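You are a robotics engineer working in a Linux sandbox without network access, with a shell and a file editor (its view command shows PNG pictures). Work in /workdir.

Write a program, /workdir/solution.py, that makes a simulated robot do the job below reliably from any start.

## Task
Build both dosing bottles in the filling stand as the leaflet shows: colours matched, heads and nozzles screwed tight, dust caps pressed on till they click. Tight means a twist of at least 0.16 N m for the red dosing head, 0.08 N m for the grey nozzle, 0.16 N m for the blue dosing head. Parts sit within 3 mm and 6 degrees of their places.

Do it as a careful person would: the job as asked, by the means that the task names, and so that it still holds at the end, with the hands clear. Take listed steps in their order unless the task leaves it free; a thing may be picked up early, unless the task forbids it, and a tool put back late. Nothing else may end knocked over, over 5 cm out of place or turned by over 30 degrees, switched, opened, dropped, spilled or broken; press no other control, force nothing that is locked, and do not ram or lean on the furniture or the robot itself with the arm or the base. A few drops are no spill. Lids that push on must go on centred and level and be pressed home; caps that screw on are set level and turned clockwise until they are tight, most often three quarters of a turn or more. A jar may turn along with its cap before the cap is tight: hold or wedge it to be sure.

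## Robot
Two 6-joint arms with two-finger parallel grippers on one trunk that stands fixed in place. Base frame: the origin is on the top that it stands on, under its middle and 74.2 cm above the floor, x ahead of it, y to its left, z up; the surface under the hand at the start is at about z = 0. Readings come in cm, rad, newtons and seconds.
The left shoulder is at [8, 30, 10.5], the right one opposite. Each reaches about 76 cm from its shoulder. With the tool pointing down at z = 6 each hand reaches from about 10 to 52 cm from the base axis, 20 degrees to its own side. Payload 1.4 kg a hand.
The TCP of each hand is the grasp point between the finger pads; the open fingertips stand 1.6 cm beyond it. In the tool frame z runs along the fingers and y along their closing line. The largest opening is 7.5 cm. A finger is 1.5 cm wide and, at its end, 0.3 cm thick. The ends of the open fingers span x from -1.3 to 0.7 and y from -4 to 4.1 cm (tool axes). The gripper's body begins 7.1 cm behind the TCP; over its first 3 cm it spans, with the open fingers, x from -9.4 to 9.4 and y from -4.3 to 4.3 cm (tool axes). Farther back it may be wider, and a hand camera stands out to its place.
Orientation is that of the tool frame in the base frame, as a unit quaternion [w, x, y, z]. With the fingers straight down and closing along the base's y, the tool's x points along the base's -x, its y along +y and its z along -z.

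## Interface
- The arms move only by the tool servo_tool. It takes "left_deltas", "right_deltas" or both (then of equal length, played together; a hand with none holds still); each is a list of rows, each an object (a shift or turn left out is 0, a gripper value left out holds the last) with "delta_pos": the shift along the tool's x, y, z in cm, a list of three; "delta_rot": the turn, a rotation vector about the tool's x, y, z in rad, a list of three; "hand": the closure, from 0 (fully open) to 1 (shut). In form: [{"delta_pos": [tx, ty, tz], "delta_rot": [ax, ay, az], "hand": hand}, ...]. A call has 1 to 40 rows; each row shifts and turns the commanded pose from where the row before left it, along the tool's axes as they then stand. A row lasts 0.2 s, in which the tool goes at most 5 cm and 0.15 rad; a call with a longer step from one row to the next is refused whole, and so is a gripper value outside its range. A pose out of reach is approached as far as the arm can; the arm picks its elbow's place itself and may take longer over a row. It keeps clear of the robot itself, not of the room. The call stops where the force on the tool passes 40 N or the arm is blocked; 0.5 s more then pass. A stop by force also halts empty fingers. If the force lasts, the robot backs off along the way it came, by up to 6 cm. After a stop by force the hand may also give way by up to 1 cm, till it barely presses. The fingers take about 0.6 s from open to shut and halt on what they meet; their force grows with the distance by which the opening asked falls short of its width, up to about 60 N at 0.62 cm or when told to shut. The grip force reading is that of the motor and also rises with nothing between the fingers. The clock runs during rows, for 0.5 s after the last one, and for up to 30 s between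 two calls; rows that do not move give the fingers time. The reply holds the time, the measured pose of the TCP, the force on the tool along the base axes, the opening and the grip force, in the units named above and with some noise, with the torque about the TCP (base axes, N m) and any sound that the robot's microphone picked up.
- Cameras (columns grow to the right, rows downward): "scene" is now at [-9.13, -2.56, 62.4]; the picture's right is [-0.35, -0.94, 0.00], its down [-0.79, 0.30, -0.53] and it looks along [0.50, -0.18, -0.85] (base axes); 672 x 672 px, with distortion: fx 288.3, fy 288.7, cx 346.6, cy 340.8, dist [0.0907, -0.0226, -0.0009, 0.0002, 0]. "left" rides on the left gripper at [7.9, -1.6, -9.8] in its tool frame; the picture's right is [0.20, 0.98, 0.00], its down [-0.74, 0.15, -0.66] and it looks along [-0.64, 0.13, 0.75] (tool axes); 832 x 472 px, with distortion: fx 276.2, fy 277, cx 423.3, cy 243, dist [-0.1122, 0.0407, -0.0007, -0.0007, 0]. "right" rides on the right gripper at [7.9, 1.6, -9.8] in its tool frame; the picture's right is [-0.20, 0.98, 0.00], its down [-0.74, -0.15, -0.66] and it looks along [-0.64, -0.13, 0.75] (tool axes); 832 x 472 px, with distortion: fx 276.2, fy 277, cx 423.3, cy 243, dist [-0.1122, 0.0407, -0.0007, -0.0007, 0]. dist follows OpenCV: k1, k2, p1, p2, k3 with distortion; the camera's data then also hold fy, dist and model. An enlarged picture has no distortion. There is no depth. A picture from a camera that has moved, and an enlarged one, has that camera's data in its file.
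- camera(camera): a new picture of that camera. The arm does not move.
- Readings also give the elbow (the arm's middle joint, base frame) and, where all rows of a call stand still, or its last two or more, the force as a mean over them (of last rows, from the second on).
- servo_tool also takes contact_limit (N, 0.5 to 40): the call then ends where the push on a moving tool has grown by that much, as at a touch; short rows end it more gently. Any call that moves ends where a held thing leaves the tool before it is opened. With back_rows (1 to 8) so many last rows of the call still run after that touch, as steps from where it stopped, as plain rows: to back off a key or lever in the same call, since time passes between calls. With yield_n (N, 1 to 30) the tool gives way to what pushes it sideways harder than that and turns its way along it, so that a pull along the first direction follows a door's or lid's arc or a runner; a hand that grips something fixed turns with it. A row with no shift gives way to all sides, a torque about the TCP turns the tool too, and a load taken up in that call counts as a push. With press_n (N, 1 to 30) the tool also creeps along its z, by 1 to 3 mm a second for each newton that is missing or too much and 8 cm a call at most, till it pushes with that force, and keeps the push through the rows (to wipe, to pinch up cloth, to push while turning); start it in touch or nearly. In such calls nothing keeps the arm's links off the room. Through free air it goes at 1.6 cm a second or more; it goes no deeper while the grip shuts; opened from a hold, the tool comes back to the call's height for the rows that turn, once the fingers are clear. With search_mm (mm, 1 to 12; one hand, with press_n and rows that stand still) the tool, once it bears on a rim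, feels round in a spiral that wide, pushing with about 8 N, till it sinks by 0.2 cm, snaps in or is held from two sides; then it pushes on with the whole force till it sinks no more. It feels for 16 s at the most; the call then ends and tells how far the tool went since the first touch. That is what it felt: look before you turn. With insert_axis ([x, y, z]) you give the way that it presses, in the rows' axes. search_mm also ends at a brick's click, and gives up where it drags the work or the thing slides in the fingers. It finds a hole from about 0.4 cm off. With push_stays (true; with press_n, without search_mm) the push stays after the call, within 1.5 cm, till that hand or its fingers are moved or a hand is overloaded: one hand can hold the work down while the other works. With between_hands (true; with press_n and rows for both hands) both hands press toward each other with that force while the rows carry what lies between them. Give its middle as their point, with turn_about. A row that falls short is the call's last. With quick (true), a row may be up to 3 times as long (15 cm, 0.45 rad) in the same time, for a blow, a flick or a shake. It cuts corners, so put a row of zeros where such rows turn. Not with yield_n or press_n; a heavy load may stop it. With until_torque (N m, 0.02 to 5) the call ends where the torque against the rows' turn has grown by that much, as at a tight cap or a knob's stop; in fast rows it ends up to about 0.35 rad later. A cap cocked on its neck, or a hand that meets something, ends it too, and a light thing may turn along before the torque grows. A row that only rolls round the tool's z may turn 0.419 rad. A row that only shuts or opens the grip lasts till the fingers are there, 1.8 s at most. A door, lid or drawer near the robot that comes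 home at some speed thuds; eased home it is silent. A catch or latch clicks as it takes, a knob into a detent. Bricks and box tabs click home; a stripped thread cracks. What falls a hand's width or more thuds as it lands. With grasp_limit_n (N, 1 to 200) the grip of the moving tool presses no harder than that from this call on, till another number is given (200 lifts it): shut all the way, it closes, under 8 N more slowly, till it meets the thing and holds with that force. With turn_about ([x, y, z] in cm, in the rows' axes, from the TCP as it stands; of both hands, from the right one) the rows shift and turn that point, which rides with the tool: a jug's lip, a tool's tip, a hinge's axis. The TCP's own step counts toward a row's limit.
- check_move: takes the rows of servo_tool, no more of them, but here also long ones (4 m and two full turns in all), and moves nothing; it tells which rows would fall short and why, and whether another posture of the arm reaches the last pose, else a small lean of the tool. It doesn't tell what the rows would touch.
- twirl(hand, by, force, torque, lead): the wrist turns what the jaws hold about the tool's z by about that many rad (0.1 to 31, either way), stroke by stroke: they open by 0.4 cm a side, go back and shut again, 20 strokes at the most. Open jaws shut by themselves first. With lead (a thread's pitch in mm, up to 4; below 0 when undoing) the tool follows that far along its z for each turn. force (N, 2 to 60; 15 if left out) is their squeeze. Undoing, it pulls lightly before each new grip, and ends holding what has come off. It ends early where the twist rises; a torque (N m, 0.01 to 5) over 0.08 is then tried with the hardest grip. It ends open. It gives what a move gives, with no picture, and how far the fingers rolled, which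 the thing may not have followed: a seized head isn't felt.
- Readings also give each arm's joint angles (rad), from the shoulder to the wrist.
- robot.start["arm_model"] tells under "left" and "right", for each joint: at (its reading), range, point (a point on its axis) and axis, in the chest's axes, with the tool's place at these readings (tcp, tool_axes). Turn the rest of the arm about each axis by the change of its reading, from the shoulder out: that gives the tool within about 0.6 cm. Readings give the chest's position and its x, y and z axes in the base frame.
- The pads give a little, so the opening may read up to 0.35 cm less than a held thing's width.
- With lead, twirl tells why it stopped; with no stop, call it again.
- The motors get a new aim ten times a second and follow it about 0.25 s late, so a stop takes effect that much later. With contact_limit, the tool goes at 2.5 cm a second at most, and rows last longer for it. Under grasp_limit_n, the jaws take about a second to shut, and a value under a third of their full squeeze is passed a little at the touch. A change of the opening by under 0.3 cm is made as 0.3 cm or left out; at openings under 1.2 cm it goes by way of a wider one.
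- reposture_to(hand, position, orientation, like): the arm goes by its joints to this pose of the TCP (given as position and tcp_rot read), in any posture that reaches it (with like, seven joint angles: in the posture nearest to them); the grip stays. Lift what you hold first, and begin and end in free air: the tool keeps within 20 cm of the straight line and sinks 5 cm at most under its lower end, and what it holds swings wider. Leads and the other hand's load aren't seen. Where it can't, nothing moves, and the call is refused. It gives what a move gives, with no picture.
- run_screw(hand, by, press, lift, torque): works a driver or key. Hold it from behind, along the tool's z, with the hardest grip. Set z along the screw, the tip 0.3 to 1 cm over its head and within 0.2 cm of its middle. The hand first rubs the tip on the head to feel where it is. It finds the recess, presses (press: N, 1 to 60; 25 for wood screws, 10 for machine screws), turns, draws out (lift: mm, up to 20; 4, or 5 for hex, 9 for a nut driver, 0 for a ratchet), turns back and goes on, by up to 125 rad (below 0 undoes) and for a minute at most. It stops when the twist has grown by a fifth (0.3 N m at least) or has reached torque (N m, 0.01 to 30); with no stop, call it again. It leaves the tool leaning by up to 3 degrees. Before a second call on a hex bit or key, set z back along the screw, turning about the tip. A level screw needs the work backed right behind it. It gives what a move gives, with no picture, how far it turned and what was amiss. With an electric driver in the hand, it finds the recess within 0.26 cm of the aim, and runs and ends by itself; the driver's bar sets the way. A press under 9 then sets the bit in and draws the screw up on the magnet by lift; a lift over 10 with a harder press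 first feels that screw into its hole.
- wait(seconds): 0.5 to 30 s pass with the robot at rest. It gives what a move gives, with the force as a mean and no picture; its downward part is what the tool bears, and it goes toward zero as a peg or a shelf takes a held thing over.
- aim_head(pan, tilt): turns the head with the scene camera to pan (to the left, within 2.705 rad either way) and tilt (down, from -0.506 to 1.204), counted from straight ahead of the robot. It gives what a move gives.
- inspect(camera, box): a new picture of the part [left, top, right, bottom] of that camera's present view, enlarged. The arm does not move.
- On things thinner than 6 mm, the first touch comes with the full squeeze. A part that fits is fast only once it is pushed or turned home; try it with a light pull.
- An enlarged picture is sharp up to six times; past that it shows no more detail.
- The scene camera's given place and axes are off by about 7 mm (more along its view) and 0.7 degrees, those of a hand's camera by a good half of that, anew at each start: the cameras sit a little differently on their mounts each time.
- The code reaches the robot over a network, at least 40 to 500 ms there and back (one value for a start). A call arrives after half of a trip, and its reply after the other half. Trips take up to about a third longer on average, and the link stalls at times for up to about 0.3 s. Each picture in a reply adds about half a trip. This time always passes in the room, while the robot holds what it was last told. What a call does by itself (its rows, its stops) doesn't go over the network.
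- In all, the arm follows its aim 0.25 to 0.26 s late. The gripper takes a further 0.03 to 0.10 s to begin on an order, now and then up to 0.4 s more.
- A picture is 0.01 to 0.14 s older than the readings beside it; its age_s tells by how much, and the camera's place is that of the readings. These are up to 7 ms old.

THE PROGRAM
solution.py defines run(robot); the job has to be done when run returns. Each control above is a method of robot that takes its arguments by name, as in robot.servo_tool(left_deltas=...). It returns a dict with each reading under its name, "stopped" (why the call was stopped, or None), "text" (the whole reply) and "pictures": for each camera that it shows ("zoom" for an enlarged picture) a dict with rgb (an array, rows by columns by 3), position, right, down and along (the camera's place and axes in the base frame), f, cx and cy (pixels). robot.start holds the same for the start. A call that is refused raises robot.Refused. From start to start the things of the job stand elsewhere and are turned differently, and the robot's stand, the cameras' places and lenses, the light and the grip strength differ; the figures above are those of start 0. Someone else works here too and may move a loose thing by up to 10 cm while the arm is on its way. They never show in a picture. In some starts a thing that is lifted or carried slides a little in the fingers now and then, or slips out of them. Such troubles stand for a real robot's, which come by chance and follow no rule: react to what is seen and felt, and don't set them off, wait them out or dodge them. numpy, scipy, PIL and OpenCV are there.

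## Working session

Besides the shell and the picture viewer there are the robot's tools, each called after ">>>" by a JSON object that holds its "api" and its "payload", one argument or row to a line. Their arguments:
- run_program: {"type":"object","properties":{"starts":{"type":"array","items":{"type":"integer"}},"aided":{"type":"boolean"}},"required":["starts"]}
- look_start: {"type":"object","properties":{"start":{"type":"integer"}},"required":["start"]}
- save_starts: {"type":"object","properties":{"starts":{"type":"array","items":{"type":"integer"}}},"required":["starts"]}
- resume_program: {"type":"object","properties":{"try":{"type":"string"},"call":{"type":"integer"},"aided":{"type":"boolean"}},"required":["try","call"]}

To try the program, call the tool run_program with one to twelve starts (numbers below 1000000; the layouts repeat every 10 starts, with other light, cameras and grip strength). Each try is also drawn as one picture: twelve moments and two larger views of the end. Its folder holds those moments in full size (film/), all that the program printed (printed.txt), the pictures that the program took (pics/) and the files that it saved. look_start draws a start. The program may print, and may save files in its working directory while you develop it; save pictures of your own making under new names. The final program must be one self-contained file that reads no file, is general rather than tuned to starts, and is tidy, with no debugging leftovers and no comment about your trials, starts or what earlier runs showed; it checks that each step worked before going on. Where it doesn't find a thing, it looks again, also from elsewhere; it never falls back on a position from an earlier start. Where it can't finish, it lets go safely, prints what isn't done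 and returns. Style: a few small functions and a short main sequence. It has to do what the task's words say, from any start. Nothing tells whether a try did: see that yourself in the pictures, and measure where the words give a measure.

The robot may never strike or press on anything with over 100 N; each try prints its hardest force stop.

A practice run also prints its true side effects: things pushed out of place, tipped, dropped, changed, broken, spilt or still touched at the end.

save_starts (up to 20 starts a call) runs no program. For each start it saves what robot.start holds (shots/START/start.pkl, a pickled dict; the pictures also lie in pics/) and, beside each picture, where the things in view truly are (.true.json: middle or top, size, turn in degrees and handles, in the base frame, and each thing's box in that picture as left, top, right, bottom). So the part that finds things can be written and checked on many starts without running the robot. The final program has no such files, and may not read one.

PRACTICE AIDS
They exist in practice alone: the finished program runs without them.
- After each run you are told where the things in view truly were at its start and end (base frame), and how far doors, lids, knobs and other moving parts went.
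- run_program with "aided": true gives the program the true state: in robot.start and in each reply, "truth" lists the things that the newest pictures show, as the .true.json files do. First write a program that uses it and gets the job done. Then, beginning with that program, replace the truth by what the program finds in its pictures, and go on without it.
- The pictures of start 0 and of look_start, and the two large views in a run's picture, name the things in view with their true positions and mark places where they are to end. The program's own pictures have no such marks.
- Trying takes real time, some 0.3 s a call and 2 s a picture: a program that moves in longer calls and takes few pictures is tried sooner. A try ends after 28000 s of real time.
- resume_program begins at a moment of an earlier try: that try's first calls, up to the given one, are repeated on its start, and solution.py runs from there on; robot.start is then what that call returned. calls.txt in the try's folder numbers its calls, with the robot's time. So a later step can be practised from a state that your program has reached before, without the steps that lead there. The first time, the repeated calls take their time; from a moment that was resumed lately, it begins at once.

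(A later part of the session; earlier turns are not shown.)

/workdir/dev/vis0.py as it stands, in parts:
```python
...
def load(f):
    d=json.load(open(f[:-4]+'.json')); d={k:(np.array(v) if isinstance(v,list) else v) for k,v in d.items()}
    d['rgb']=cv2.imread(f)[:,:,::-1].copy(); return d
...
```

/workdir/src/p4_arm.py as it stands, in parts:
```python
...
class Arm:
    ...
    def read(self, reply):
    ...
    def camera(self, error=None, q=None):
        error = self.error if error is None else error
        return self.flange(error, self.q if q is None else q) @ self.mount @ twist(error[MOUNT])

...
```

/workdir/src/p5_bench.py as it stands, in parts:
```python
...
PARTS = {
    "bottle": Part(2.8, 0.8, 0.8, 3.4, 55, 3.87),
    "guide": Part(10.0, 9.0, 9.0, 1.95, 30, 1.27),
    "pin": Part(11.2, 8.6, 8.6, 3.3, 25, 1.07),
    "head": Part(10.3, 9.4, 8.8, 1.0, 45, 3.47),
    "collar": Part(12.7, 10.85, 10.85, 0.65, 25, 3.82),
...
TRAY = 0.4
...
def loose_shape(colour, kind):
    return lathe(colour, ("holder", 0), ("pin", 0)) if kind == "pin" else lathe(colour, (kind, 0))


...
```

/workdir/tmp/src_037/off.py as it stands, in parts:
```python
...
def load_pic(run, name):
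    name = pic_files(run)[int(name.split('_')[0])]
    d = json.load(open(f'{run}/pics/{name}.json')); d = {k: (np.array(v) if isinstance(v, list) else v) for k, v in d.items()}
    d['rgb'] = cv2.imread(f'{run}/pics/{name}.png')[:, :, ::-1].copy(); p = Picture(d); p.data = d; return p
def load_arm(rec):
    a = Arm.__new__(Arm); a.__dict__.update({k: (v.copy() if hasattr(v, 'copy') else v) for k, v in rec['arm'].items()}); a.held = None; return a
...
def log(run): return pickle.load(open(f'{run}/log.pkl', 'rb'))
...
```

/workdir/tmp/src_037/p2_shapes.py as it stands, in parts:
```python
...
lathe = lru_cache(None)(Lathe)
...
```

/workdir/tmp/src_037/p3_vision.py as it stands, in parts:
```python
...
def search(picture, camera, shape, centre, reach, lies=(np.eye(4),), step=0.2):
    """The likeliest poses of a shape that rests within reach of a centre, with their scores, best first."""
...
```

```bash
cd /workdir; for r in runs/041_*; do echo "=== $r"; grep -E "INJECT|TROUBLE|survey|follow_stand|true stand|GAVE|cpu" $r/log.txt | cut -c1-230 | head -48; done | head -230
```

```text
=== runs/041_start150
  29   49.5 !! INJECT no stand
 162  276.8    survey bottle [17.9 18.8] head [17.7  0.4] cap [11.1 12.6] guide [11.1  6.5] collar [11.5 18.7] nozzle [10.9  0.5] pin [17.9 12.6]
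 177  310.9    survey bottle [ 24.4 -54. ] head [ 23.8 -36. ] cap [ 17.5 -48.1] guide [ 17.3 -42.1] collar [ 17.8 -54. ] nozzle [ 17.2 -36.1] pin [ 24.3 -48.1]
 238  404.3 !! INJECT put back blue bottle
 238  404.3 !! TROUBLE in insert injected
 254  435.0    follow_stand [ 23.58  -16.22    0.      0.     -0.     -1.338]
 269  462.9    survey bottle [ 23.9 -53.8] head [ 23.7 -36. ] cap [ 17.4 -48. ] guide [ 17.3 -42. ] collar [ 17.6 -53.9] nozzle [ 17.1 -36.2] pin [ 24.1 -47.8]
 303  511.3 !! INJECT stand moved guide
 303  511.3 true stand [ 23.58  -16.22    0.      0.     -0.     -1.338]
 322  536.7 !! TROUBLE in look_at_stack the guide or its place cannot be made out
 322  536.7 !! TROUBLE in insert the guide or its place cannot be made out
 347  573.5    follow_stand [ 23.488 -16.342  -0.     -0.     -0.     -1.335]
 362  600.8    survey head [17.7  0.4] cap [11.2 12.6] guide [11.   6.4] collar [11.4 18.6] nozzle [11.   0.6] pin [18.1 12.4]
 475  739.1 !! INJECT put back red pin
 475  739.1 !! TROUBLE in insert injected
 497  773.2    follow_stand [ 23.488 -16.342   0.      0.     -0.     -1.335]
 517  810.3    survey holder [18.  12.4] head [17.6  0.4] cap [11.1 12.5] collar [11.3 18.5] nozzle [11.   0.6] pin [ 9.  12.3]
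 521  821.3 !! TROUBLE in sight the pin is not where it was
 521  821.3 !! TROUBLE in pick the pin is not where it was
 529  836.0    follow_stand [ 23.488 -16.342   0.      0.     -0.     -1.335]
 549  872.6    survey holder [18.  12.4] head [17.5  0.4] cap [11.2 12.4] collar [11.4 18.5] nozzle [11.   0.5] pin [ 9.  12.2]
 553  883.5 !! TROUBLE in sight the pin is not where it was
 553  883.5 !! TROUBLE in pick the pin is not where it was
 561  898.2    follow_stand [ 23.488 -16.342   0.      0.     -0.     -1.335]
 581  934.8    survey holder [18.  12.4] head [17.5  0.4] cap [11.1 12.5] collar [11.3 18.4] nozzle [11.   0.5] pin [ 9. 12.]
 585  945.0 !! TROUBLE in sight the pin is not where it was
 585  945.0 !! TROUBLE in pick the pin is not where it was
 593  956.8    follow_stand [ 23.488 -16.342   0.      0.     -0.     -1.335]
 618 1002.9    survey holder [18.  12.4] head [17.5  0.4] cap [11.1 12.4] collar [11.3 18.3] nozzle [10.9  0.5] pin [4.4 2.2]
1190 1002.9 !! TROUBLE in choose_grip the hand cannot get at the pin
1190 1002.9 !! TROUBLE in pick the hand cannot get at the pin
1198 1091.4    follow_stand [ 23.488 -16.342   0.      0.     -0.     -1.335]
1218 1127.9    survey holder [18.  12.4] head [17.6  0.3] cap [11.2 12.4] collar [11.3 18.4] nozzle [11.   0.5] pin [ 9.  12.1]
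1222 1138.9 !! TROUBLE in sight the pin is not where it was
1222 1138.9 !! TROUBLE in pick the pin is not where it was
1230 1153.8    follow_stand [ 23.488 -16.342   0.      0.     -0.     -1.335]
1250 1190.7    survey holder [18.  12.4] head [17.5  0.4] cap [11.2 12.5] collar [11.3 18.4] nozzle [11.   0.5] pin [ 9.  12.1]
1250 1190.7 !! TROUBLE in put_on the pin could not be put on
1256 1210.4 cpu 137
=== runs/041_start151
  29   50.4 !! INJECT no stand
 129  205.2    survey bottle [21.3 38.5] head [23.2 20.5] cap [15.4 31.6] guide [16.  25.7] collar [14.7 37.6] nozzle [16.6 19.9] pin [22.2 32.5]
 237  374.3    survey bottle [ 23.9 -34.1] head [ 22.9 -15.9] cap [ 16.9 -28.3] guide [ 16.6 -22.3] collar [ 17.1 -34.3] nozzle [ 16.3 -16.3] pin [ 23.9 -27.9]
 303  474.0 !! INJECT put back blue bottle
 303  474.0 !! TROUBLE in insert injected
 320  505.3    follow_stand [16.85   1.54   0.    -0.    -0.    -1.879]
 335  532.3    survey bottle [ 23.5 -33.8] head [ 22.8 -16. ] cap [ 16.9 -28.3] guide [ 16.6 -22.4] collar [ 17.3 -34.2] nozzle [ 16.3 -16.4] pin [ 23.6 -28. ]
 374  591.8 !! INJECT stand moved guide
 374  591.8 true stand [16.85   1.54   0.    -0.    -0.    -1.879]
 401  621.6 !! TROUBLE in look_at_stack the guide or its place cannot be made out
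 401  621.6 !! TROUBLE in insert the guide or its place cannot be made out
 420  652.5    follow_stand [16.856  1.554  0.     0.    -0.    -1.88 ]
 435  680.2    survey head [23.1 20.5] cap [15.3 31.6] guide [16.1 25.7] collar [14.6 37.4] nozzle [16.5 20. ] pin [21.9 32.3]
 560  836.2 !! INJECT put back red pin
 560  836.2 !! TROUBLE in insert injected
 574  862.8    follow_stand [16.856  1.554 -0.     0.     0.    -1.88 ]
 589  889.0    survey holder [22.  32.4] head [22.9 20.5] cap [15.2 31.5] collar [14.5 37.4] nozzle [16.5 19.8] pin [12.9 31.7]
 647  889.0 !! TROUBLE in choose_grip the hand cannot get at the pin
 647  889.0 !! TROUBLE in pick the hand cannot get at the pin
 655  908.5    follow_stand [16.856  1.554 -0.     0.     0.    -1.88 ]
 680  956.5    survey holder [22.  32.4] head [23.  20.5] cap [15.1 31.5] collar [14.5 37.4] nozzle [16.5 19.8] pin [42.3 22.1]
 685  968.8 !! TROUBLE in sight the pin is not where it was
 685  968.8 !! TROUBLE in pick the pin is not where it was
 693  979.9    follow_stand [16.856  1.554 -0.     0.     0.    -1.88 ]
 723 1042.5    survey holder [22.  32.4] head [23.  20.5] cap [15.1 31.5] collar [14.5 37.4] nozzle [16.5 19.9] pin [20.8 56. ]
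 728 1059.6 !! TROUBLE in sight the pin is not where it was
 728 1059.6 !! TROUBLE in pick the pin is not where it was
 736 1074.2    follow_stand [16.856  1.554 -0.     0.     0.    -1.88 ]
 751 1100.5    survey holder [22.  32.4] head [22.9 20.5] cap [15.2 31.5] collar [14.6 37.3] nozzle [16.5 19.8] pin [12.9 31.4]
 807 1100.5 !! TROUBLE in choose_grip the hand cannot get at the pin
 807 1100.5 !! TROUBLE in pick the hand cannot get at the pin
 815 1120.0    follow_stand [16.856  1.554 -0.     0.     0.    -1.88 ]
 830 1146.5    survey holder [22.  32.4] head [22.9 20.5] cap [15.2 31.5] collar [14.5 37.3] nozzle [16.5 19.8] pin [12.9 31.5]
 889 1146.5 !! TROUBLE in choose_grip the hand cannot get at the pin
 889 1146.5 !! TROUBLE in pick the hand cannot get at the pin
 897 1166.3    follow_stand [16.856  1.554 -0.     0.     0.    -1.88 ]
 922 1214.0    survey holder [22.  32.4] head [23.  20.5] cap [15.1 31.5] collar [14.5 37.4] nozzle [16.5 19.8] pin [24.8 51.7]
 922 1214.0 !! TROUBLE in put_on the pin could not be put on
 932 1235.4 cpu 140
=== runs/041_start153
  29   50.2 !! INJECT no stand
 162  280.5    survey bottle [17.3 -1.7] head [ 20.6 -19.4] cap [11.8 -8.9] guide [ 12.9 -14.8] collar [10.8 -2.9] nozzle [ 14.1 -20.6] pin [18.6 -7.6]
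 177  312.9    survey bottle [ 21.8 -74.6] head [ 24.1 -56.4] cap [ 15.7 -67.6] guide [ 16.5 -61.6] collar [ 15.  -73.6] nozzle [ 17.3 -55.6] pin [ 22.3 -68.6]
 234  396.7 !! INJECT put back blue bottle
 234  396.7 !! TROUBLE in insert injected
 254  430.3    follow_stand [ 20.82 -37.52   0.     0.    -0.    -2.04]
 269  456.2    survey bottle [ 21.2 -74. ] head [ 23.8 -56.5] cap [ 15.8 -67.4] guide [ 16.5 -61.5] collar [ 15.1 -73.3] nozzle [ 17.3 -55.7] pin [ 22.5 -68.3]
 308  506.1 !! INJECT stand moved guide
 308  506.1 true stand [ 20.82 -37.52   0.     0.    -0.    -2.04]
 330  534.7 !! TROUBLE in look_at_stack the guide or its place cannot be made out
 330  534.7 !! TROUBLE in insert the guide or its place cannot be made out
 351  570.4    follow_stand [ 20.721 -37.179   0.      0.      0.     -2.053]
 376  618.4    survey head [ 20.4 -19.4] cap [11.7 -9. ] guide [ 12.8 -14.9] collar [10.7 -3.2] nozzle [18.  -8.1] pin [ 39.1 -15.7]
 384  629.9 !! TROUBLE in pick the nozzle has been moved
 392  643.2    follow_stand [ 20.721 -37.179   0.      0.      0.     -2.053]
 417  690.3    survey head [ 20.5 -19.4] cap [11.8 -9. ] guide [ 12.8 -14.9] collar [10.7 -3.3] nozzle [18.3 -7.9] pin [22.1 11.4]
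 425  701.5 !! TROUBLE in pick the nozzle has been moved
 433  714.7    follow_stand [ 20.721 -37.179   0.      0.      0.     -2.053]
 458  762.0    survey head [ 20.3 -19.4] cap [11.8 -9. ] guide [ 12.8 -14.9] collar [10.7 -3.3] nozzle [18.3 -7.9] pin [ 39.3 -15.8]
 463  773.1 !! TROUBLE in pick the nozzle has been moved
 471  786.2    follow_stand [ 20.721 -37.179   0.      0.      0.     -2.053]
 496  833.4    survey head [ 20.5 -19.4] cap [11.8 -9. ] guide [ 12.8 -14.9] collar [10.7 -3.3] nozzle [18.2 -8. ] pin [22.1 11.4]
 501  845.5 !! TROUBLE in pick the nozzle has been moved
 509  858.5    follow_stand [ 20.721 -37.179   0.      0.      0.     -2.053]
 534  905.5    survey head [ 20.4 -19.4] cap [11.8 -9. ] guide [ 12.8 -14.9] collar [10.7 -3.3] nozzle [18.2 -8. ] pin [22.1 11.4]
 539  917.4 !! TROUBLE in pick the nozzle has been moved
 547  932.5    follow_stand [ 20.721 -37.179   0.      0.      0.     -2.053]
 572  979.2    survey head [ 20.3 -19.4] cap [11.7 -9. ] guide [ 12.8 -15. ] collar [10.7 -3.2] nozzle [18.2 -7.9] pin [ 39.3 -15.8]
 572  979.2 !! TROUBLE in put_on the guide could not be put on
 578  999.1 cpu 144
=== runs/041_start155
  29   58.9 !! INJECT no stand
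 162  340.6    survey bottle [18.2  9.2] head [18.5 -9.1] cap [11.6  2.8] guide [11.8 -3.2] collar [11.6  8.9] nozzle [11.9 -9.2] pin [18.5  3. ]
 177  379.7    survey bottle [ 20.2 -65.5] head [ 22.8 -47.5] cap [ 14.5 -58.4] guide [ 15.3 -52.5] collar [ 13.7 -64.3] nozzle [ 16.3 -46.6] pin [ 21.2 -59.6]
 236  489.1 !! INJECT put back blue bottle
 236  489.1 !! TROUBLE in insert injected
 250  519.7    follow_stand [ 23.4   -29.75    0.      0.      0.     -1.668]
 265  551.2    survey bottle [ 19.8 -65.3] head [ 22.8 -47.4] cap [ 14.4 -58.3] guide [ 15.3 -52.4] collar [ 13.6 -64. ] nozzle [ 16.2 -46.4] pin [ 21.1 -59.4]
 311  625.5 !! INJECT stand moved guide
 311  625.5 true stand [ 23.4   -29.75    0.      0.      0.     -1.668]
 330  662.8 !! TROUBLE in look_at_stack the guide or its place cannot be made out
 330  662.8 !! TROUBLE in insert the guide or its place cannot be made out
 344  697.4    follow_stand [ 23.377 -29.812  -0.      0.      0.     -1.675]
 359  731.7    survey head [18.5 -9. ] cap [11.7  2.7] guide [11.9 -3.2] collar [11.7  8.5] nozzle [11.9 -9.2] pin [18.5  2.8]
 457  894.6 !! INJECT put back red pin
 457  894.6 !! TROUBLE in insert injected
 477  934.4    follow_stand [ 23.377 -29.812   0.     -0.     -0.     -1.675]
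 497  977.5    survey holder [18.5  2.8] head [18.5 -9.2] cap [11.7  2.6] collar [11.7  8.4] nozzle [11.9 -9.2] pin [9.4 2.9]
 517  996.2 !! TROUBLE in sight the pin is not where it was
 517  996.2 !! TROUBLE in pick the pin is not where it was
 526 1016.8    follow_stand [ 23.377 -29.812   0.     -0.     -0.     -1.675]
 546 1060.0    survey holder [18.5  2.8] head [18.5 -9.2] cap [11.7  2.6] collar [11.7  8.4] nozzle [11.9 -9.2] pin [9.4 2.8]
 560 1076.0 !! TROUBLE in sight the pin is not where it was
 560 1076.0 !! TROUBLE in pick the pin is not where it was
 569 1096.5    follow_stand [ 23.377 -29.812   0.     -0.     -0.     -1.675]
 589 1140.6    survey holder [18.5  2.8] head [18.5 -9.2] cap [11.7  2.6] collar [11.7  8.4] nozzle [11.9 -9.2] pin [9.4 2.8]
 607 1158.3 !! TROUBLE in sight the pin is not where it was
 607 1158.3 !! TROUBLE in pick the pin is not where it was
 616 1178.9    follow_stand [ 23.377 -29.812   0.     -0.     -0.     -1.675]
 636 1222.2    survey holder [18.5  2.8] head [18.5 -9.2] cap [11.7  2.6] collar [11.7  8.4] nozzle [11.9 -9.2] pin [9.5 2.6]
 646 1236.2 !! TROUBLE in sight the pin is not where it was
 646 1236.2 !! TROUBLE in pick the pin is not where it was
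 655 1256.9    follow_stand [ 23.377 -29.812   0.     -0.     -0.     -1.675]
 675 1299.8    survey holder [18.5  2.8] head [18.5 -9.2] cap [11.7  2.6] collar [11.7  8.5] nozzle [11.9 -9.2] pin [9.4 3.1]
 698 1320.3 !! TROUBLE in sight the pin is not where it was
 698 1320.3 !! TROUBLE in pick the pin is not where it was
 707 1340.9    follow_stand [ 23.377 -29.812   0.     -0.     -0.     -1.675]
 727 1384.7    survey holder [18.5  2.8] head [18.4 -9.2] cap [11.7  2.6] collar [11.7  8.5] nozzle [11.9 -9.2] pin [9.4 2.9]
 727 1384.7 !! TROUBLE in put_on the pin could not be put on
 733 1405.3 cpu 112
=== runs/041_start160
  29   49.7 !! INJECT no stand
 162  278.8    survey bottle [18.9 19. ] head [18.6  0.6] cap [12.2 12.9] guide [12.   6.9] collar [12.6 18.9] nozzle [11.8  0.9] pin [19.  12.8]
 177  313.0    survey bottle [ 24.1 -53.7] head [ 24.  -35.9] cap [ 17.5 -47.8] guide [ 17.5 -41.8] collar [ 17.8 -53.6] nozzle [ 17.4 -35.9] pin [ 24.3 -47.8]
 239  409.4 !! INJECT put back blue bottle
 239  409.4 !! TROUBLE in insert injected
 262  447.7    follow_stand [ 24.13  -16.09    0.      0.      0.     -1.356]
 277  475.5    survey bottle [ 23.9 -53.6] head [ 24.  -35.7] cap [ 17.4 -47.7] guide [ 17.4 -41.7] collar [ 17.5 -53.6] nozzle [ 17.4 -35.7] pin [ 24.2 -47.7]
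 323  536.0 !! INJECT stand moved guide
 323  536.0 true stand [ 24.13  -16.09    0.      0.      0.     -1.356]
 344  563.3 !! TROUBLE in look_at_stack the guide or its place cannot be made out
 344  563.3 !! TROUBLE in insert the guide or its place cannot be made out
 371  602.1    follow_stand [ 24.002 -16.101  -0.     -0.     -0.     -1.35 ]
 386  629.8    survey head [18.6  0.5] cap [12.3 12.9] guide [11.9  7. ] collar [12.6 18.9] nozzle [11.8  0.9] pin [19.1 12.6]
 494  763.4 !! INJECT put back red pin
 494  763.4 !! TROUBLE in insert injected
 515  796.3    follow_stand [ 24.002 -16.101   0.      0.      0.     -1.35 ]
 535  832.6    survey holder [19.  12.6] head [18.3  0.7] cap [12.2 12.9] collar [12.5 18.8] nozzle [11.8  0.9] pin [1.9 6.2]
1135  832.6 !! TROUBLE in choose_grip the hand cannot get at the pin
1135  832.6 !! TROUBLE in pick the hand cannot get at the pin
1143  927.2    follow_stand [ 24.002 -16.101   0.      0.      0.     -1.35 ]
1163  963.3    survey holder [19.  12.6] head [18.3  0.7] cap [12.2 12.8] collar [12.4 18.8] nozzle [11.6  0.9] pin [ 9.8 13.4]
1167  973.7 !! TROUBLE in sight the pin is not where it was
1167  973.7 !! TROUBLE in pick the pin is not where it was
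1175  988.5    follow_stand [ 24.002 -16.101   0.      0.      0.     -1.35 ]
1195 1024.9    survey holder [19.  12.6] head [18.4  0.6] cap [12.2 12.9] collar [12.5 18.8] nozzle [11.7  0.9] pin [ 9.8 13.1]
1199 1035.4 !! TROUBLE in sight the pin is not where it was
1199 1035.4 !! TROUBLE in pick the pin is not where it was
1207 1050.2    follow_stand [ 24.002 -16.101   0.      0.      0.     -1.35 ]
1227 1086.3    survey holder [19.  12.6] head [18.4  0.7] cap [12.2 12.9] collar [12.5 18.8] nozzle [11.8  0.9] pin [ 9.8 13. ]
1231 1096.7 !! TROUBLE in sight the pin is not where it was
1231 1096.7 !! TROUBLE in pick the pin is not where it was
1239 1111.5    follow_stand [ 24.002 -16.101   0.      0.      0.     -1.35 ]
1274 1184.4    survey holder [19.  12.6] head [18.4  0.6] cap [12.2 12.8] collar [12.5 18.7] nozzle [11.8  0.8] pin [31.7 31.9]
1274 1184.4 !! TROUBLE in choose_grip the hand cannot get at the pin
1274 1184.4 !! TROUBLE in pick the hand cannot get at the pin
1282 1208.5    follow_stand [ 24.002 -16.101   0.      0.      0.     -1.35 ]
1302 1245.0    survey holder [19.  12.6] head [18.4  0.7] cap [12.2 12.9] collar [12.4 18.8] nozzle [11.8  0.9] pin [ 9.9 12.5]
1302 1245.0 !! TROUBLE in put_on the pin could not be put on
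1308 1264.3 cpu 152
=== runs/041_start161
  29   50.4 !! INJECT no stand
 129  204.5    survey bottle [21.2 38.9] head [23.  20.9] cap [15.1 32. ] guide [15.7 26.1] collar [14.5 38.1] nozzle [16.4 20.4] pin [21.9 32.9]
 237  373.3    survey bottle [ 23.1 -33.6] head [ 22.3 -15.6] cap [ 16.3 -27.8] guide [ 16.  -21.9] collar [ 16.5 -33.8] nozzle [ 15.7 -16. ] pin [ 23.1 -27.6]
 295  465.1 !! INJECT put back blue bottle
 295  465.1 !! TROUBLE in insert injected
 309  493.4    follow_stand [16.42   1.89   0.     0.     0.    -1.887]
 324  520.3    survey bottle [ 22.9 -33.5] head [ 22.2 -15.7] cap [ 16.2 -27.9] guide [ 16. -22.] collar [ 16.6 -33.8] nozzle [ 15.7 -16.1] pin [ 22.9 -27.6]
 359  576.5 !! INJECT stand moved guide
 359  576.5 true stand [16.42   1.89   0.    -0.     0.    -1.887]
 387  605.4 !! TROUBLE in look_at_stack the guide or its place cannot be made out
 387  605.4 !! TROUBLE in insert the guide or its place cannot be made out
 402  632.2    follow_stand [16.37  1.92  0.    0.   -0.   -1.89]
 417  659.4    survey head [22.9 20.9] cap [15.1 32. ] guide [15.8 25.9] collar [14.5 37.9] nozzle [16.3 20.3] pin [21.9 32.7]
 542  811.8 !! INJECT put back red pin
 542  811.8 !! TROUBLE in insert injected
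 555  837.0    follow_stand [16.37  1.92 -0.    0.    0.   -1.89]
 580  883.6    survey holder [21.9 32.7] head [22.9 20.8] cap [15.  31.9] collar [14.4 37.8] nozzle [16.3 20.1] pin [41.3 26.5]
 585  895.5 !! TROUBLE in sight the pin is not where it was
 585  895.5 !! TROUBLE in pick the pin is not where it was
 593  907.0    follow_stand [16.37  1.92 -0.    0.    0.   -1.89]
 633  996.4    survey holder [21.9 32.7] head [22.8 20.8] cap [15.  31.9] collar [14.4 37.8] nozzle [16.3 20.1]
 633  996.4 !! TROUBLE in pick the pin was not found
 641 1018.2    follow_stand [16.37  1.92 -0.    0.    0.   -1.89]
 666 1064.4    survey holder [21.9 32.7] head [22.9 20.8] cap [15.  31.9] collar [14.3 37.8] nozzle [16.3 20.1] pin [24.7 52.1]
 671 1075.2 !! TROUBLE in sight the pin is not where it was
 671 1075.2 !! TROUBLE in pick the pin is not where it was
 679 1089.0    follow_stand [16.37  1.92 -0.    0.    0.   -1.89]
 704 1135.5    survey holder [21.9 32.7] head [22.8 20.9] cap [15.1 32. ] collar [14.4 37.8] nozzle [16.3 20.1] pin [24.7 52.1]
 709 1146.0 !! TROUBLE in sight the pin is not where it was
 709 1146.0 !! TROUBLE in pick the pin is not where it was
 717 1159.9    follow_stand [16.37  1.92 -0.    0.    0.   -1.89]
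 742 1206.4    survey holder [21.9 32.7] head [22.9 20.8] cap [15.  31.9] collar [14.3 37.8] nozzle [16.3 20.2] pin [24.7 52.2]
 747 1218.2 !! TROUBLE in sight the pin is not where it was
 747 1218.2 !! TROUBLE in pick the pin is not where it was
 755 1232.5    follow_stand [16.37  1.92 -0.    0.    0.   -1.89]
 770 1258.4    survey holder [21.9 32.7] head [22.9 20.7] cap [15.  31.9] collar [14.3 37.8] nozzle [16.3 20.1] pin [12.9 32. ]
 770 1258.4 !! TROUBLE in put_on the pin could not be put on
 780 1278.0 cpu 166
```

```bash
cd /workdir; cat tmp/nb.py; ls runs; grep -c "survey" runs/038_*/log.txt; sed -n 1,60p runs/041_start153/log.txt | cut -c1-200
```

```text
exec(open('src/off.py').read()); exec(open('src/p5_bench.py').read())
import collections
F=collections.defaultdict(list); T=collections.defaultdict(list)
for run in sys.argv[1:]:
    L=log(run); txt=open(run+'/log.txt').read().splitlines()
    order=[(int(l.split()[0]),l.split()[-2],l.split()[-1]) for l in txt if '>> pick' in l]
    for n0,colour,kind in order:
        c=[r for r in L if r['n']>n0 and 'things' in r and tuple(r['things'][0][2])==(0.2, 0.2, 0.02, 0.005, 0.005, 0)]
        if not c or c[0]['n']>n0+14: continue
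        r=c[0]; a=load_arm(r); pic=load_pic(run,r['pics'][0]); target=r['things'][0][1][:3,3]
        w=[x for x in L if x['n']==r['n']-1 and 'things' not in x][0]
        tr=[(NAMES[t['name']][0],np.array(t['centre'],float),t['foot_top_z'][0]) for t in w['truth'] if t['name'] in NAMES]
        mine=[c for k,c,z in tr if k==kind and z<0.7]
        if not mine: continue
        d=min((target-c for c in mine),key=lambda v:norm(v[:2]))*[1,1,0]
        known=[(k,(c+d)*[1,1,0]+TRAY*Z) for k,c,z in tr if z<0.7]
        for other in list(PARTS)[list(PARTS).index(kind)+1:]:
            shape=loose_shape(colour,other); t0=time.time()
            hits=search(pic,a.camera(),shape,target,7)
            false=[s for s,p in hits if all(norm((p[:3,3]-c)[:2])>loose_shape(colour,k).radius+.5 for k,c in known)]
            F[other].append(max(false,default=0))
            if max(false,default=0)>.25: print(run,r['n'],kind,other,np.round(false,2))
            for k,c in known:
                if k==other and norm((c-target)[:2])<6.8: T[other].append(max([s for s,p in hits if norm((p[:3,3]-c)[:2])<1],default=0))
for k in F: print(k,len(F[k]),'false top',np.sort(F[k])[-6:].round(2),'true',np.sort(T[k]).round(2))
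002_start0
003_start3
004_start3
005_start1
006_start13
006_start3
007_start3
008_start3
009_start3
010_start3
011_start3
012_start3
013_start3
014_start3
015_start3
016_start3
017_start3
018_start3
019_start3
020_start3
021_start3
022_start3
023_start3
024_start3
025_start3
026_start3
027_start1
028_start3
029_start20
029_start21
029_start22
029_start23
029_start24
029_start25
029_start28
029_start29
030_start23
031_start22
031_start23
032_start1
032_start21
033_start23
033_start25
034_start23
035_start23
035_start25
036_start100
036_start101
036_start102
036_start103
036_start104
036_start105
036_start106
036_start107
036_start108
036_start109
037_start110
037_start111
037_start112
037_start113
037_start114
037_start115
037_start116
037_start117
037_start118
037_start119
037_start120
037_start122
038_start130
038_start131
038_start132
038_start133
038_start134
038_start135
038_start136
038_start137
038_start138
038_start139
038_start140
038_start141
039_start130
040_start130
041_start150
041_start151
041_start153
041_start155
041_start160
041_start161
runs/038_start130/log.txt:8
runs/038_start131/log.txt:2
runs/038_start132/log.txt:2
runs/038_start133/log.txt:2
runs/038_start134/log.txt:2
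runs/038_start135/log.txt:2
runs/038_start136/log.txt:2
runs/038_start137/log.txt:2
runs/038_start138/log.txt:2
runs/038_start139/log.txt:2
runs/038_start140/log.txt:8
runs/038_start141/log.txt:2
   2    2.4    glide  miss [-0.2   0.03 -0.14] tcp [ 30.42 -29.35  14.26] F [-1.1  0.3 -1.7] Mz 0.00 open 7.50
   2    2.4 >> park
   4    9.2    glide  miss [-0.3   0.14  0.1 ] tcp [ 13.72 -58.77  15.1 ] F [ 0.7  2.  -1.4] Mz 0.00 open 7.50
   6   11.7    glide  miss [-0.1   0.    0.07] tcp [39.64 29.29 13.67] F [-3.  -0.6 -0.8] Mz -0.03 open 7.50
   6   11.7 >> park
   8   18.5    glide  miss [-0.26 -0.05  0.14] tcp [13.76 58.86 15.14] F [0.3 1.7 0.5] Mz 0.01 open 7.50
   8   18.5 >> sweep
  10   22.9    glide  miss [0.14 0.   0.13] tcp [ 10.15 -44.45  17.13] F [ 0.8 -1.5  1.7] Mz -0.05 open 7.50
  13   27.3    glide  miss [0.11 0.1  0.1 ] tcp [ 15.82 -41.33  17.1 ] F [ 0.1 -1.1  1. ] Mz -0.02 open 7.50
  16   31.7    glide  miss [0.14 0.15 0.2 ] tcp [ 19.75 -36.15  17.2 ] F [ 0.8 -0.5  0.6] Mz 0.02 open 7.50
  19   36.2    glide  miss [ 0.03 -0.05  0.19] tcp [ 21.03 -30.05  17.19] F [ 0.9 -1.2  0.6] Mz 0.01 open 7.50
  22   41.0    glide  miss [0.02 0.04 0.09] tcp [ 19.63 -23.66  17.09] F [1.2 0.8 0.7] Mz 0.01 open 7.50
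  25   45.6    glide  miss [0.01 0.07 0.25] tcp [ 15.72 -18.5   17.25] F [ 0.4 -0.1  1.1] Mz 0.03 open 7.50
  28   50.2    glide  miss [-0.    0.06  0.14] tcp [ 10.01 -15.49  17.14] F [0.7 0.2 1. ] Mz 0.02 open 7.50
  29   50.2 !! INJECT no stand
  29   50.2 >> park
  32   61.5    glide  miss [-0.51  0.15  0.09] tcp [ 13.51 -58.76  15.09] F [ 0.   2.1 -0.8] Mz -0.04 open 7.50
  32   61.5 >> sweep
  34   65.9    glide  miss [ 0.2  -0.08  0.04] tcp [10.21 44.37 17.04] F [ 1.5 -0.3  0.5] Mz 0.04 open 7.50
  37   70.2    glide  miss [ 0.06 -0.03  0.18] tcp [15.77 41.4  17.18] F [0.  0.5 0.6] Mz 0.01 open 7.50
  40   74.8    glide  miss [ 0.13 -0.02  0.17] tcp [19.74 36.28 17.17] F [0.7 0.9 1.2] Mz -0.03 open 7.50
  43   79.2    glide  miss [ 0.   -0.1   0.23] tcp [21.   29.9  17.23] F [1.3 0.7 0.4] Mz -0.03 open 7.50
  46   83.8    glide  miss [ 0.07 -0.01  0.11] tcp [19.68 23.69 17.11] F [1.  0.1 1.3] Mz -0.01 open 7.50
  49   88.4    glide  miss [0.05 0.   0.24] tcp [15.76 18.57 17.24] F [ 1.4 -1.4  0.9] Mz -0.05 open 7.50
  52   93.0    glide  miss [ 0.08 -0.17  0.13] tcp [10.09 15.38 17.13] F [1.1 0.  1.2] Mz -0.02 open 7.50
  53   93.0    find_stand None
  53   93.0 >> park
  56  112.5    glide  miss [-0.29 -0.21  0.01] tcp [13.73 58.7  15.01] F [-0.1 -1.9 -1.4] Mz 0.01 open 7.50
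  56  112.5 >> sweep
  58  117.5    glide  miss [0.12 0.09 0.12] tcp [ 10.13 -44.36  14.12] F [ 0.5 -0.2  0.7] Mz -0.01 open 7.50
  61  121.5    glide  miss [ 0.14 -0.01  0.21] tcp [ 14.1  -42.72  14.21] F [ 1.  -1.2  1.1] Mz -0.07 open 7.50
  64  125.7    glide  miss [0.13 0.07 0.18] tcp [ 17.39 -39.85  14.18] F [ 0.5 -0.1  0.7] Mz 0.00 open 7.50
  67  130.0    glide  miss [ 0.06 -0.12  0.23] tcp [ 19.67 -36.42  14.23] F [ 0.1 -0.6  1.1] Mz -0.01 open 7.50
  70  134.2    glide  miss [0.09 0.14 0.16] tcp [ 20.93 -32.02  14.16] F [ 1.2 -0.3  1. ] Mz 0.02 open 7.50
  73  138.4    glide  miss [ 0.07 -0.01  0.24] tcp [ 20.91 -27.85  14.24] F [ 0.9 -0.3  1. ] Mz 0.03 open 7.50
  76  142.6    glide  miss [-0.03  0.16  0.22] tcp [ 19.58 -23.54  14.22] F [-0.5  0.2  1.6] Mz 0.03 open 7.50
  79  146.8    glide  miss [0.32 0.26 0.25] tcp [ 17.58 -19.82  14.25] F [0.3 0.3 1.8] Mz 0.00 open 7.50
  82  151.0    glide  miss [-0.05  0.09  0.23] tcp [ 13.91 -17.2   14.23] F [0.8 0.1 1. ] Mz 0.05 open 7.50
  85  155.0    glide  miss [-0.1   0.02  0.08] tcp [  9.91 -15.53  14.08] F [0.9 0.1 2. ] Mz 0.00 open 7.50
  89  173.5    glide  miss [-0.26 -0.21  0.12] tcp [ 18.85 -37.27  17.54] F [ 0.4 -0.3  1.3] Mz -0.01 open 7.50
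  90  174.9    glide  miss [-0.17  0.09 -0.06] tcp [ 18.94 -36.97  15.86] F [ 1.3 -0.6  1.9] Mz -0.03 open 7.50
  91  174.9    find_stand [ 20.82 -37.52   0.    -0.    -0.    -2.04]
  91  174.9 >> calibrate
  92  174.9 fit stand 0.74 | fingers 0.99 cam [-1.1   -0.77   0.03  -0.031  0.056 -0.007]
  95  179.7    glide  miss [-0.02  0.07  0.08] tcp [ 18.76 -36.53  16.41] F [ 0.8 -1.2  0.5] Mz 0.00 open 7.50
  96  181.1    glide  miss [ 0.03 -0.1   0.09] tcp [ 18.8  -36.69  14.92] F [ 1.3 -0.7  1.6] Mz 0.00 open 7.50
  97  181.1 fit stand 0.68 | fingers 1.00 cam [ 0.04  -0.057 -0.043 -0.     0.002  0.002]
 100  185.9    glide  miss [-0.05 -0.04  0.02] tcp [ 23.14 -41.96  14.52] F [ 0.4 -1.3  0.8] Mz -0.02 open 7.50
 101  187.3    glide  miss [-0.02 -0.03  0.15] tcp [ 23.17 -41.95  13.15] F [-0.8 -0.3  1.4] Mz -0.02 open 7.50
 102  187.3 fit stand 0.69 | fingers 0.99 cam [ 0.176  0.035  0.025 -0.001  0.     0.002]
 105  192.6    glide  miss [0.01 0.17 0.12] tcp [ 20.83 -37.35  14.62] F [ 1.5 -0.8  0.2] Mz 0.01 open 7.50
 106  194.0    glide  miss [ 0.09 -0.01  0.09] tcp [ 20.91 -37.53  13.09] F [0.9 0.1 1.6] Mz -0.03 open 7.50
 107  194.0 fit stand 0.64 | fingers 0.98 cam [ 0.034 -0.082 -0.026 -0.001  0.002 -0.001]
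 110  199.0    glide  miss [ 0.1  -0.11  0.15] tcp [ 17.88 -40.85  15.98] F [ 1.  -1.   0.7] Mz -0.01 open 7.50
 111  200.4    glide  miss [0.02 0.04 0.12] tcp [ 17.8  -40.7   14.45] F [-0.4 -0.9  0.8] Mz -0.01 open 7.50
 112  200.4 fit stand 0.59 | fingers 0.99 cam [-0.202 -0.105 -0.168 -0.002  0.001  0.   ]
 115  206.7    glide  miss [ 0.13 -0.01  0.04] tcp [ 13.27 -34.47  18.65] F [0.4 1.2 0.7] Mz 0.01 open 7.50
 116  208.1    glide  miss [ 0.    0.04 -0.05] tcp [ 13.15 -34.42  17.06] F [ 0.2 -0.6  0.7] Mz 0.01 open 7.50
 117  208.1 fit stand 0.75 | fingers 0.96 cam [-0.008  0.067  0.081 -0.006 -0.002  0.001]
 120  214.2    glide  miss [0.02 0.08 0.13] tcp [ 20.87 -33.01  15.96] F [-0.6  0.3  1.3] Mz 0.01 open 7.50
```

```bash
cd /workdir; cat > tmp/sv_make.py <<'E'
exec(open('src/off.py').read()); exec(open('src/p5_bench.py').read())
import re
out=[]
for run in sys.argv[2:]:
    L=log(run); txt=open(run+'/log.txt').read().splitlines()
    ref={}; prev=0; cnt=0; seen=set()
    for l in txt:
        w=l.split()
        if len(w)<3 or not w[0].isdigit(): continue
        n=int(w[0])
        if w[2]=='survey':
            res={k:np.array([float(x) for x in v.split()]+[TRAY]) for k,v in re.findall(r'(\w+) \[([^\]]+)\]',l)}
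            if len(ref)<2: colour=['red','blue'][len(ref)]; ref[colour]=res
            colour=min(ref,key=lambda c:norm(ref[c]['cap']-res['cap'])) if 'cap' in res else None
            recs=[r for r in L if prev<r['n']<=n and 'things' not in r]
            prev=n
            key=(colour,tuple(sorted(res)))
            if colour is None or key in seen: continue
            seen.add(key)
            kinds=[k for k in PARTS if k in res or (k=='pin' and 'holder' in res)]
            views=[(load_pic(run,r['pics'][0]),load_arm(r)) for r in recs]
            centre=np.mean(list(ref[colour].values()),axis=0)
            # which colour is it really: by the head's score
            sc={c:max([s for p,a in views for s,_ in search(p,a.camera(),lathe(c,('cap',0)),centre,15)],default=0) for c in ('red','blue')}
            col=max(sc,key=sc.get)
            hits={}
            for k in kinds:
                sh=loose_shape(col,k); hits[k]=[]
                for i,(p,a) in enumerate(views):
                    for s,pose in search(p,a.camera(),sh,centre,15+2*len(views)):
                        hits[k].append((i,s,pose[:3,3]))
            out.append(dict(run=run,n=n,colour=col,ref=ref[colour],kinds=kinds,hits=hits,recs=[r['n'] for r in recs]))
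            print(run,n,col,len(views),flush=True)
        elif w[2] in('fit','follow_stand'): prev=n
pickle.dump(out,open(sys.argv[1],'wb'))
E
(python3 tmp/sv_make.py tmp/sv1.pkl runs/041_* runs/038_start13[0-3] > tmp/sv1.txt 2>&1 &) ; python3 tmp/sv_make.py tmp/sv2.pkl runs/038_start13[4-9] runs/038_start14* runs/037_start11* > tmp/sv2.txt 2>&1; sleep 20; tail -3 tmp/sv1.txt tmp/sv2.txt
```

```text
tail: option used in invalid context -- 3
```

```bash
cd /workdir; sleep 30; wc -l tmp/sv1.txt tmp/sv2.txt; tail -n3 tmp/sv1.txt; tail -n3 tmp/sv2.txt; ls -la tmp/sv*.pkl; pgrep -f sv_make
```

```text
  33 tmp/sv1.txt
  38 tmp/sv2.txt
  71 total
runs/038_start132 120 blue 3
runs/038_start133 105 red 3
runs/038_start133 120 blue 3
runs/037_start118 120 blue 3
runs/037_start119 105 red 3
runs/037_start119 120 blue 3
-rw-r--r-- 1 agent agent 128636 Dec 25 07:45 tmp/sv1.pkl
-rw-r--r-- 1 agent agent 146534 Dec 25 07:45 tmp/sv2.pkl
```

```bash
cd /workdir; cat > tmp/sv_an.py <<'E'
import pickle, numpy as np, collections
from numpy.linalg import norm
D=pickle.load(open('tmp/sv1.pkl','rb'))+pickle.load(open('tmp/sv2.pkl','rb'))
T=collections.defaultdict(list); C=collections.defaultdict(list); F=collections.defaultdict(list)
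for d in D:
    for k in d['kinds']:
        h=[x for x in d['hits'][k] if x[0]<3]
        if not h: T[k].append(0); continue
        s=np.array([x[1] for x in h]); p=np.array([x[2] for x in h])
        sup=np.sqrt(((norm(p[:,None]-p,axis=2)<1.2)*s**2).sum(1))
        lab=[next((kk for kk,v in d['ref'].items() if norm((v-x)[:2])<1.0),None) or next(('near '+kk for kk,v in d['ref'].items() if norm((v-x)[:2])<2.2),None) for x in p]
        t=max([a for a,l in zip(sup,lab) if l==k],default=0); T[k].append(t)
        for l in set(lab)-{k}:
            m=max(a for a,ll in zip(sup,lab) if ll==l)
            (F[k] if l is None else C[k,l]).append(m)
            if m>t*.8 and l!='near '+k: print(d['run'],d['n'],k,'at',l,round(m,2),'true',round(t,2))
for k in T: print(k,'true',np.sort(T[k])[:6].round(2),'median',np.median(T[k]).round(2),'| false',np.sort(F[k])[-6:].round(2))
for k in sorted(C): print(k,len(C[k]),np.sort(C[k])[-4:].round(2))
E
python3 tmp/sv_an.py
```

```text
runs/041_start150 362 nozzle at collar 0.65 true 0.8
runs/041_start150 517 nozzle at collar 0.62 true 0.74
runs/041_start151 435 nozzle at pin 0.55 true 0.66
runs/041_start153 162 pin at head 0.4 true 0.48
runs/041_start153 162 pin at near head 0.4 true 0.48
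runs/041_start153 376 nozzle at pin 0.6 true 0.39
runs/041_start153 376 nozzle at collar 0.66 true 0.39
runs/041_start155 359 nozzle at pin 0.62 true 0.75
runs/041_start155 359 nozzle at collar 0.67 true 0.75
runs/041_start155 497 nozzle at collar 0.66 true 0.81
runs/041_start161 417 nozzle at pin 0.55 true 0.58
runs/041_start161 417 nozzle at collar 0.48 true 0.58
runs/041_start161 580 nozzle at collar 0.54 true 0.64
runs/038_start130 573 nozzle at pin 0.64 true 0.79
runs/038_start130 573 nozzle at collar 0.68 true 0.79
runs/038_start131 110 bottle at cap 0.13 true 0.15
runs/038_start140 612 pin at None 0.2 true 0
runs/038_start141 204 collar at None 0.22 true 0.27
runs/037_start112 234 head at None 0.69 true 0
runs/037_start112 234 nozzle at pin 0.6 true 0.65
runs/037_start112 234 nozzle at near collar 0.61 true 0.65
runs/037_start112 234 nozzle at collar 0.61 true 0.65
bottle true [0.15 0.35 0.37 0.39 0.51 0.62] median 0.87 | false [0.13 0.14 0.15 0.15 0.16 0.16]
guide true [0.8  0.81 0.85 0.86 0.87 0.87] median 0.97 | false []
pin true [0.   0.34 0.44 0.44 0.45 0.46] median 0.57 | false [0.28 0.3  0.3  0.31 0.33 0.37]
head true [0.   0.43 0.44 0.46 0.47 0.48] median 0.66 | false [0.15 0.15 0.16 0.16 0.17 0.69]
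collar true [0.27 0.41 0.42 0.46 0.46 0.46] median 0.92 | false [0.3  0.31 0.32 0.32 0.32 0.34]
nozzle true [0.39 0.58 0.64 0.65 0.65 0.66] median 0.96 | false [0.28 0.28 0.28 0.3  0.32 0.33]
cap true [0.81 0.89 0.9  0.93 0.93 0.96] median 1.17 | false [0.35 0.35 0.36 0.37 0.37 0.37]
('bottle', 'cap') 22 [0.17 0.18 0.19 0.2 ]
('bottle', 'near cap') 8 [0.12 0.14 0.14 0.18]
('cap', 'bottle') 55 [0.45 0.48 0.52 0.52]
('cap', 'near bottle') 12 [0.3  0.31 0.32 0.42]
('cap', 'near guide') 4 [0.13 0.14 0.17 0.21]
('collar', 'bottle') 24 [0.33 0.34 0.35 0.39]
('collar', 'cap') 5 [0.12 0.12 0.13 0.15]
('collar', 'guide') 3 [0.22 0.24 0.34]
('collar', 'near bottle') 6 [0.15 0.15 0.16 0.31]
('collar', 'near collar') 2 [0.11 0.16]
('collar', 'nozzle') 7 [0.2  0.21 0.22 0.23]
('collar', 'pin') 1 [0.11]
('head', 'collar') 1 [0.12]
('head', 'near collar') 3 [0.1  0.12 0.13]
('head', 'near guide') 4 [0.11 0.18 0.18 0.18]
('head', 'near pin') 1 [0.11]
('nozzle', 'bottle') 2 [0.18 0.24]
('nozzle', 'cap') 1 [0.25]
('nozzle', 'collar') 62 [0.66 0.67 0.68 0.69]
('nozzle', 'guide') 5 [0.24 0.26 0.29 0.31]
('nozzle', 'head') 3 [0.17 0.19 0.21]
('nozzle', 'near bottle') 13 [0.22 0.22 0.23 0.24]
('nozzle', 'near cap') 3 [0.17 0.17 0.18]
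('nozzle', 'near collar') 6 [0.45 0.47 0.49 0.61]
('nozzle', 'near guide') 7 [0.33 0.33 0.34 0.35]
('nozzle', 'near pin') 6 [0.3  0.33 0.5  0.61]
('nozzle', 'pin') 43 [0.65 0.65 0.66 0.66]
('pin', 'collar') 14 [0.24 0.25 0.25 0.25]
('pin', 'head') 44 [0.33 0.33 0.36 0.4 ]
('pin', 'near bottle') 33 [0.27 0.31 0.32 0.37]
('pin', 'near cap') 13 [0.22 0.22 0.23 0.24]
('pin', 'near collar') 12 [0.22 0.23 0.24 0.26]
('pin', 'near head') 57 [0.38 0.38 0.38 0.4 ]
('pin', 'near nozzle') 25 [0.24 0.29 0.31 0.32]
('pin', 'near pin') 3 [0.23 0.26 0.34]
('pin', 'nozzle') 44 [0.36 0.37 0.4  0.47]
```

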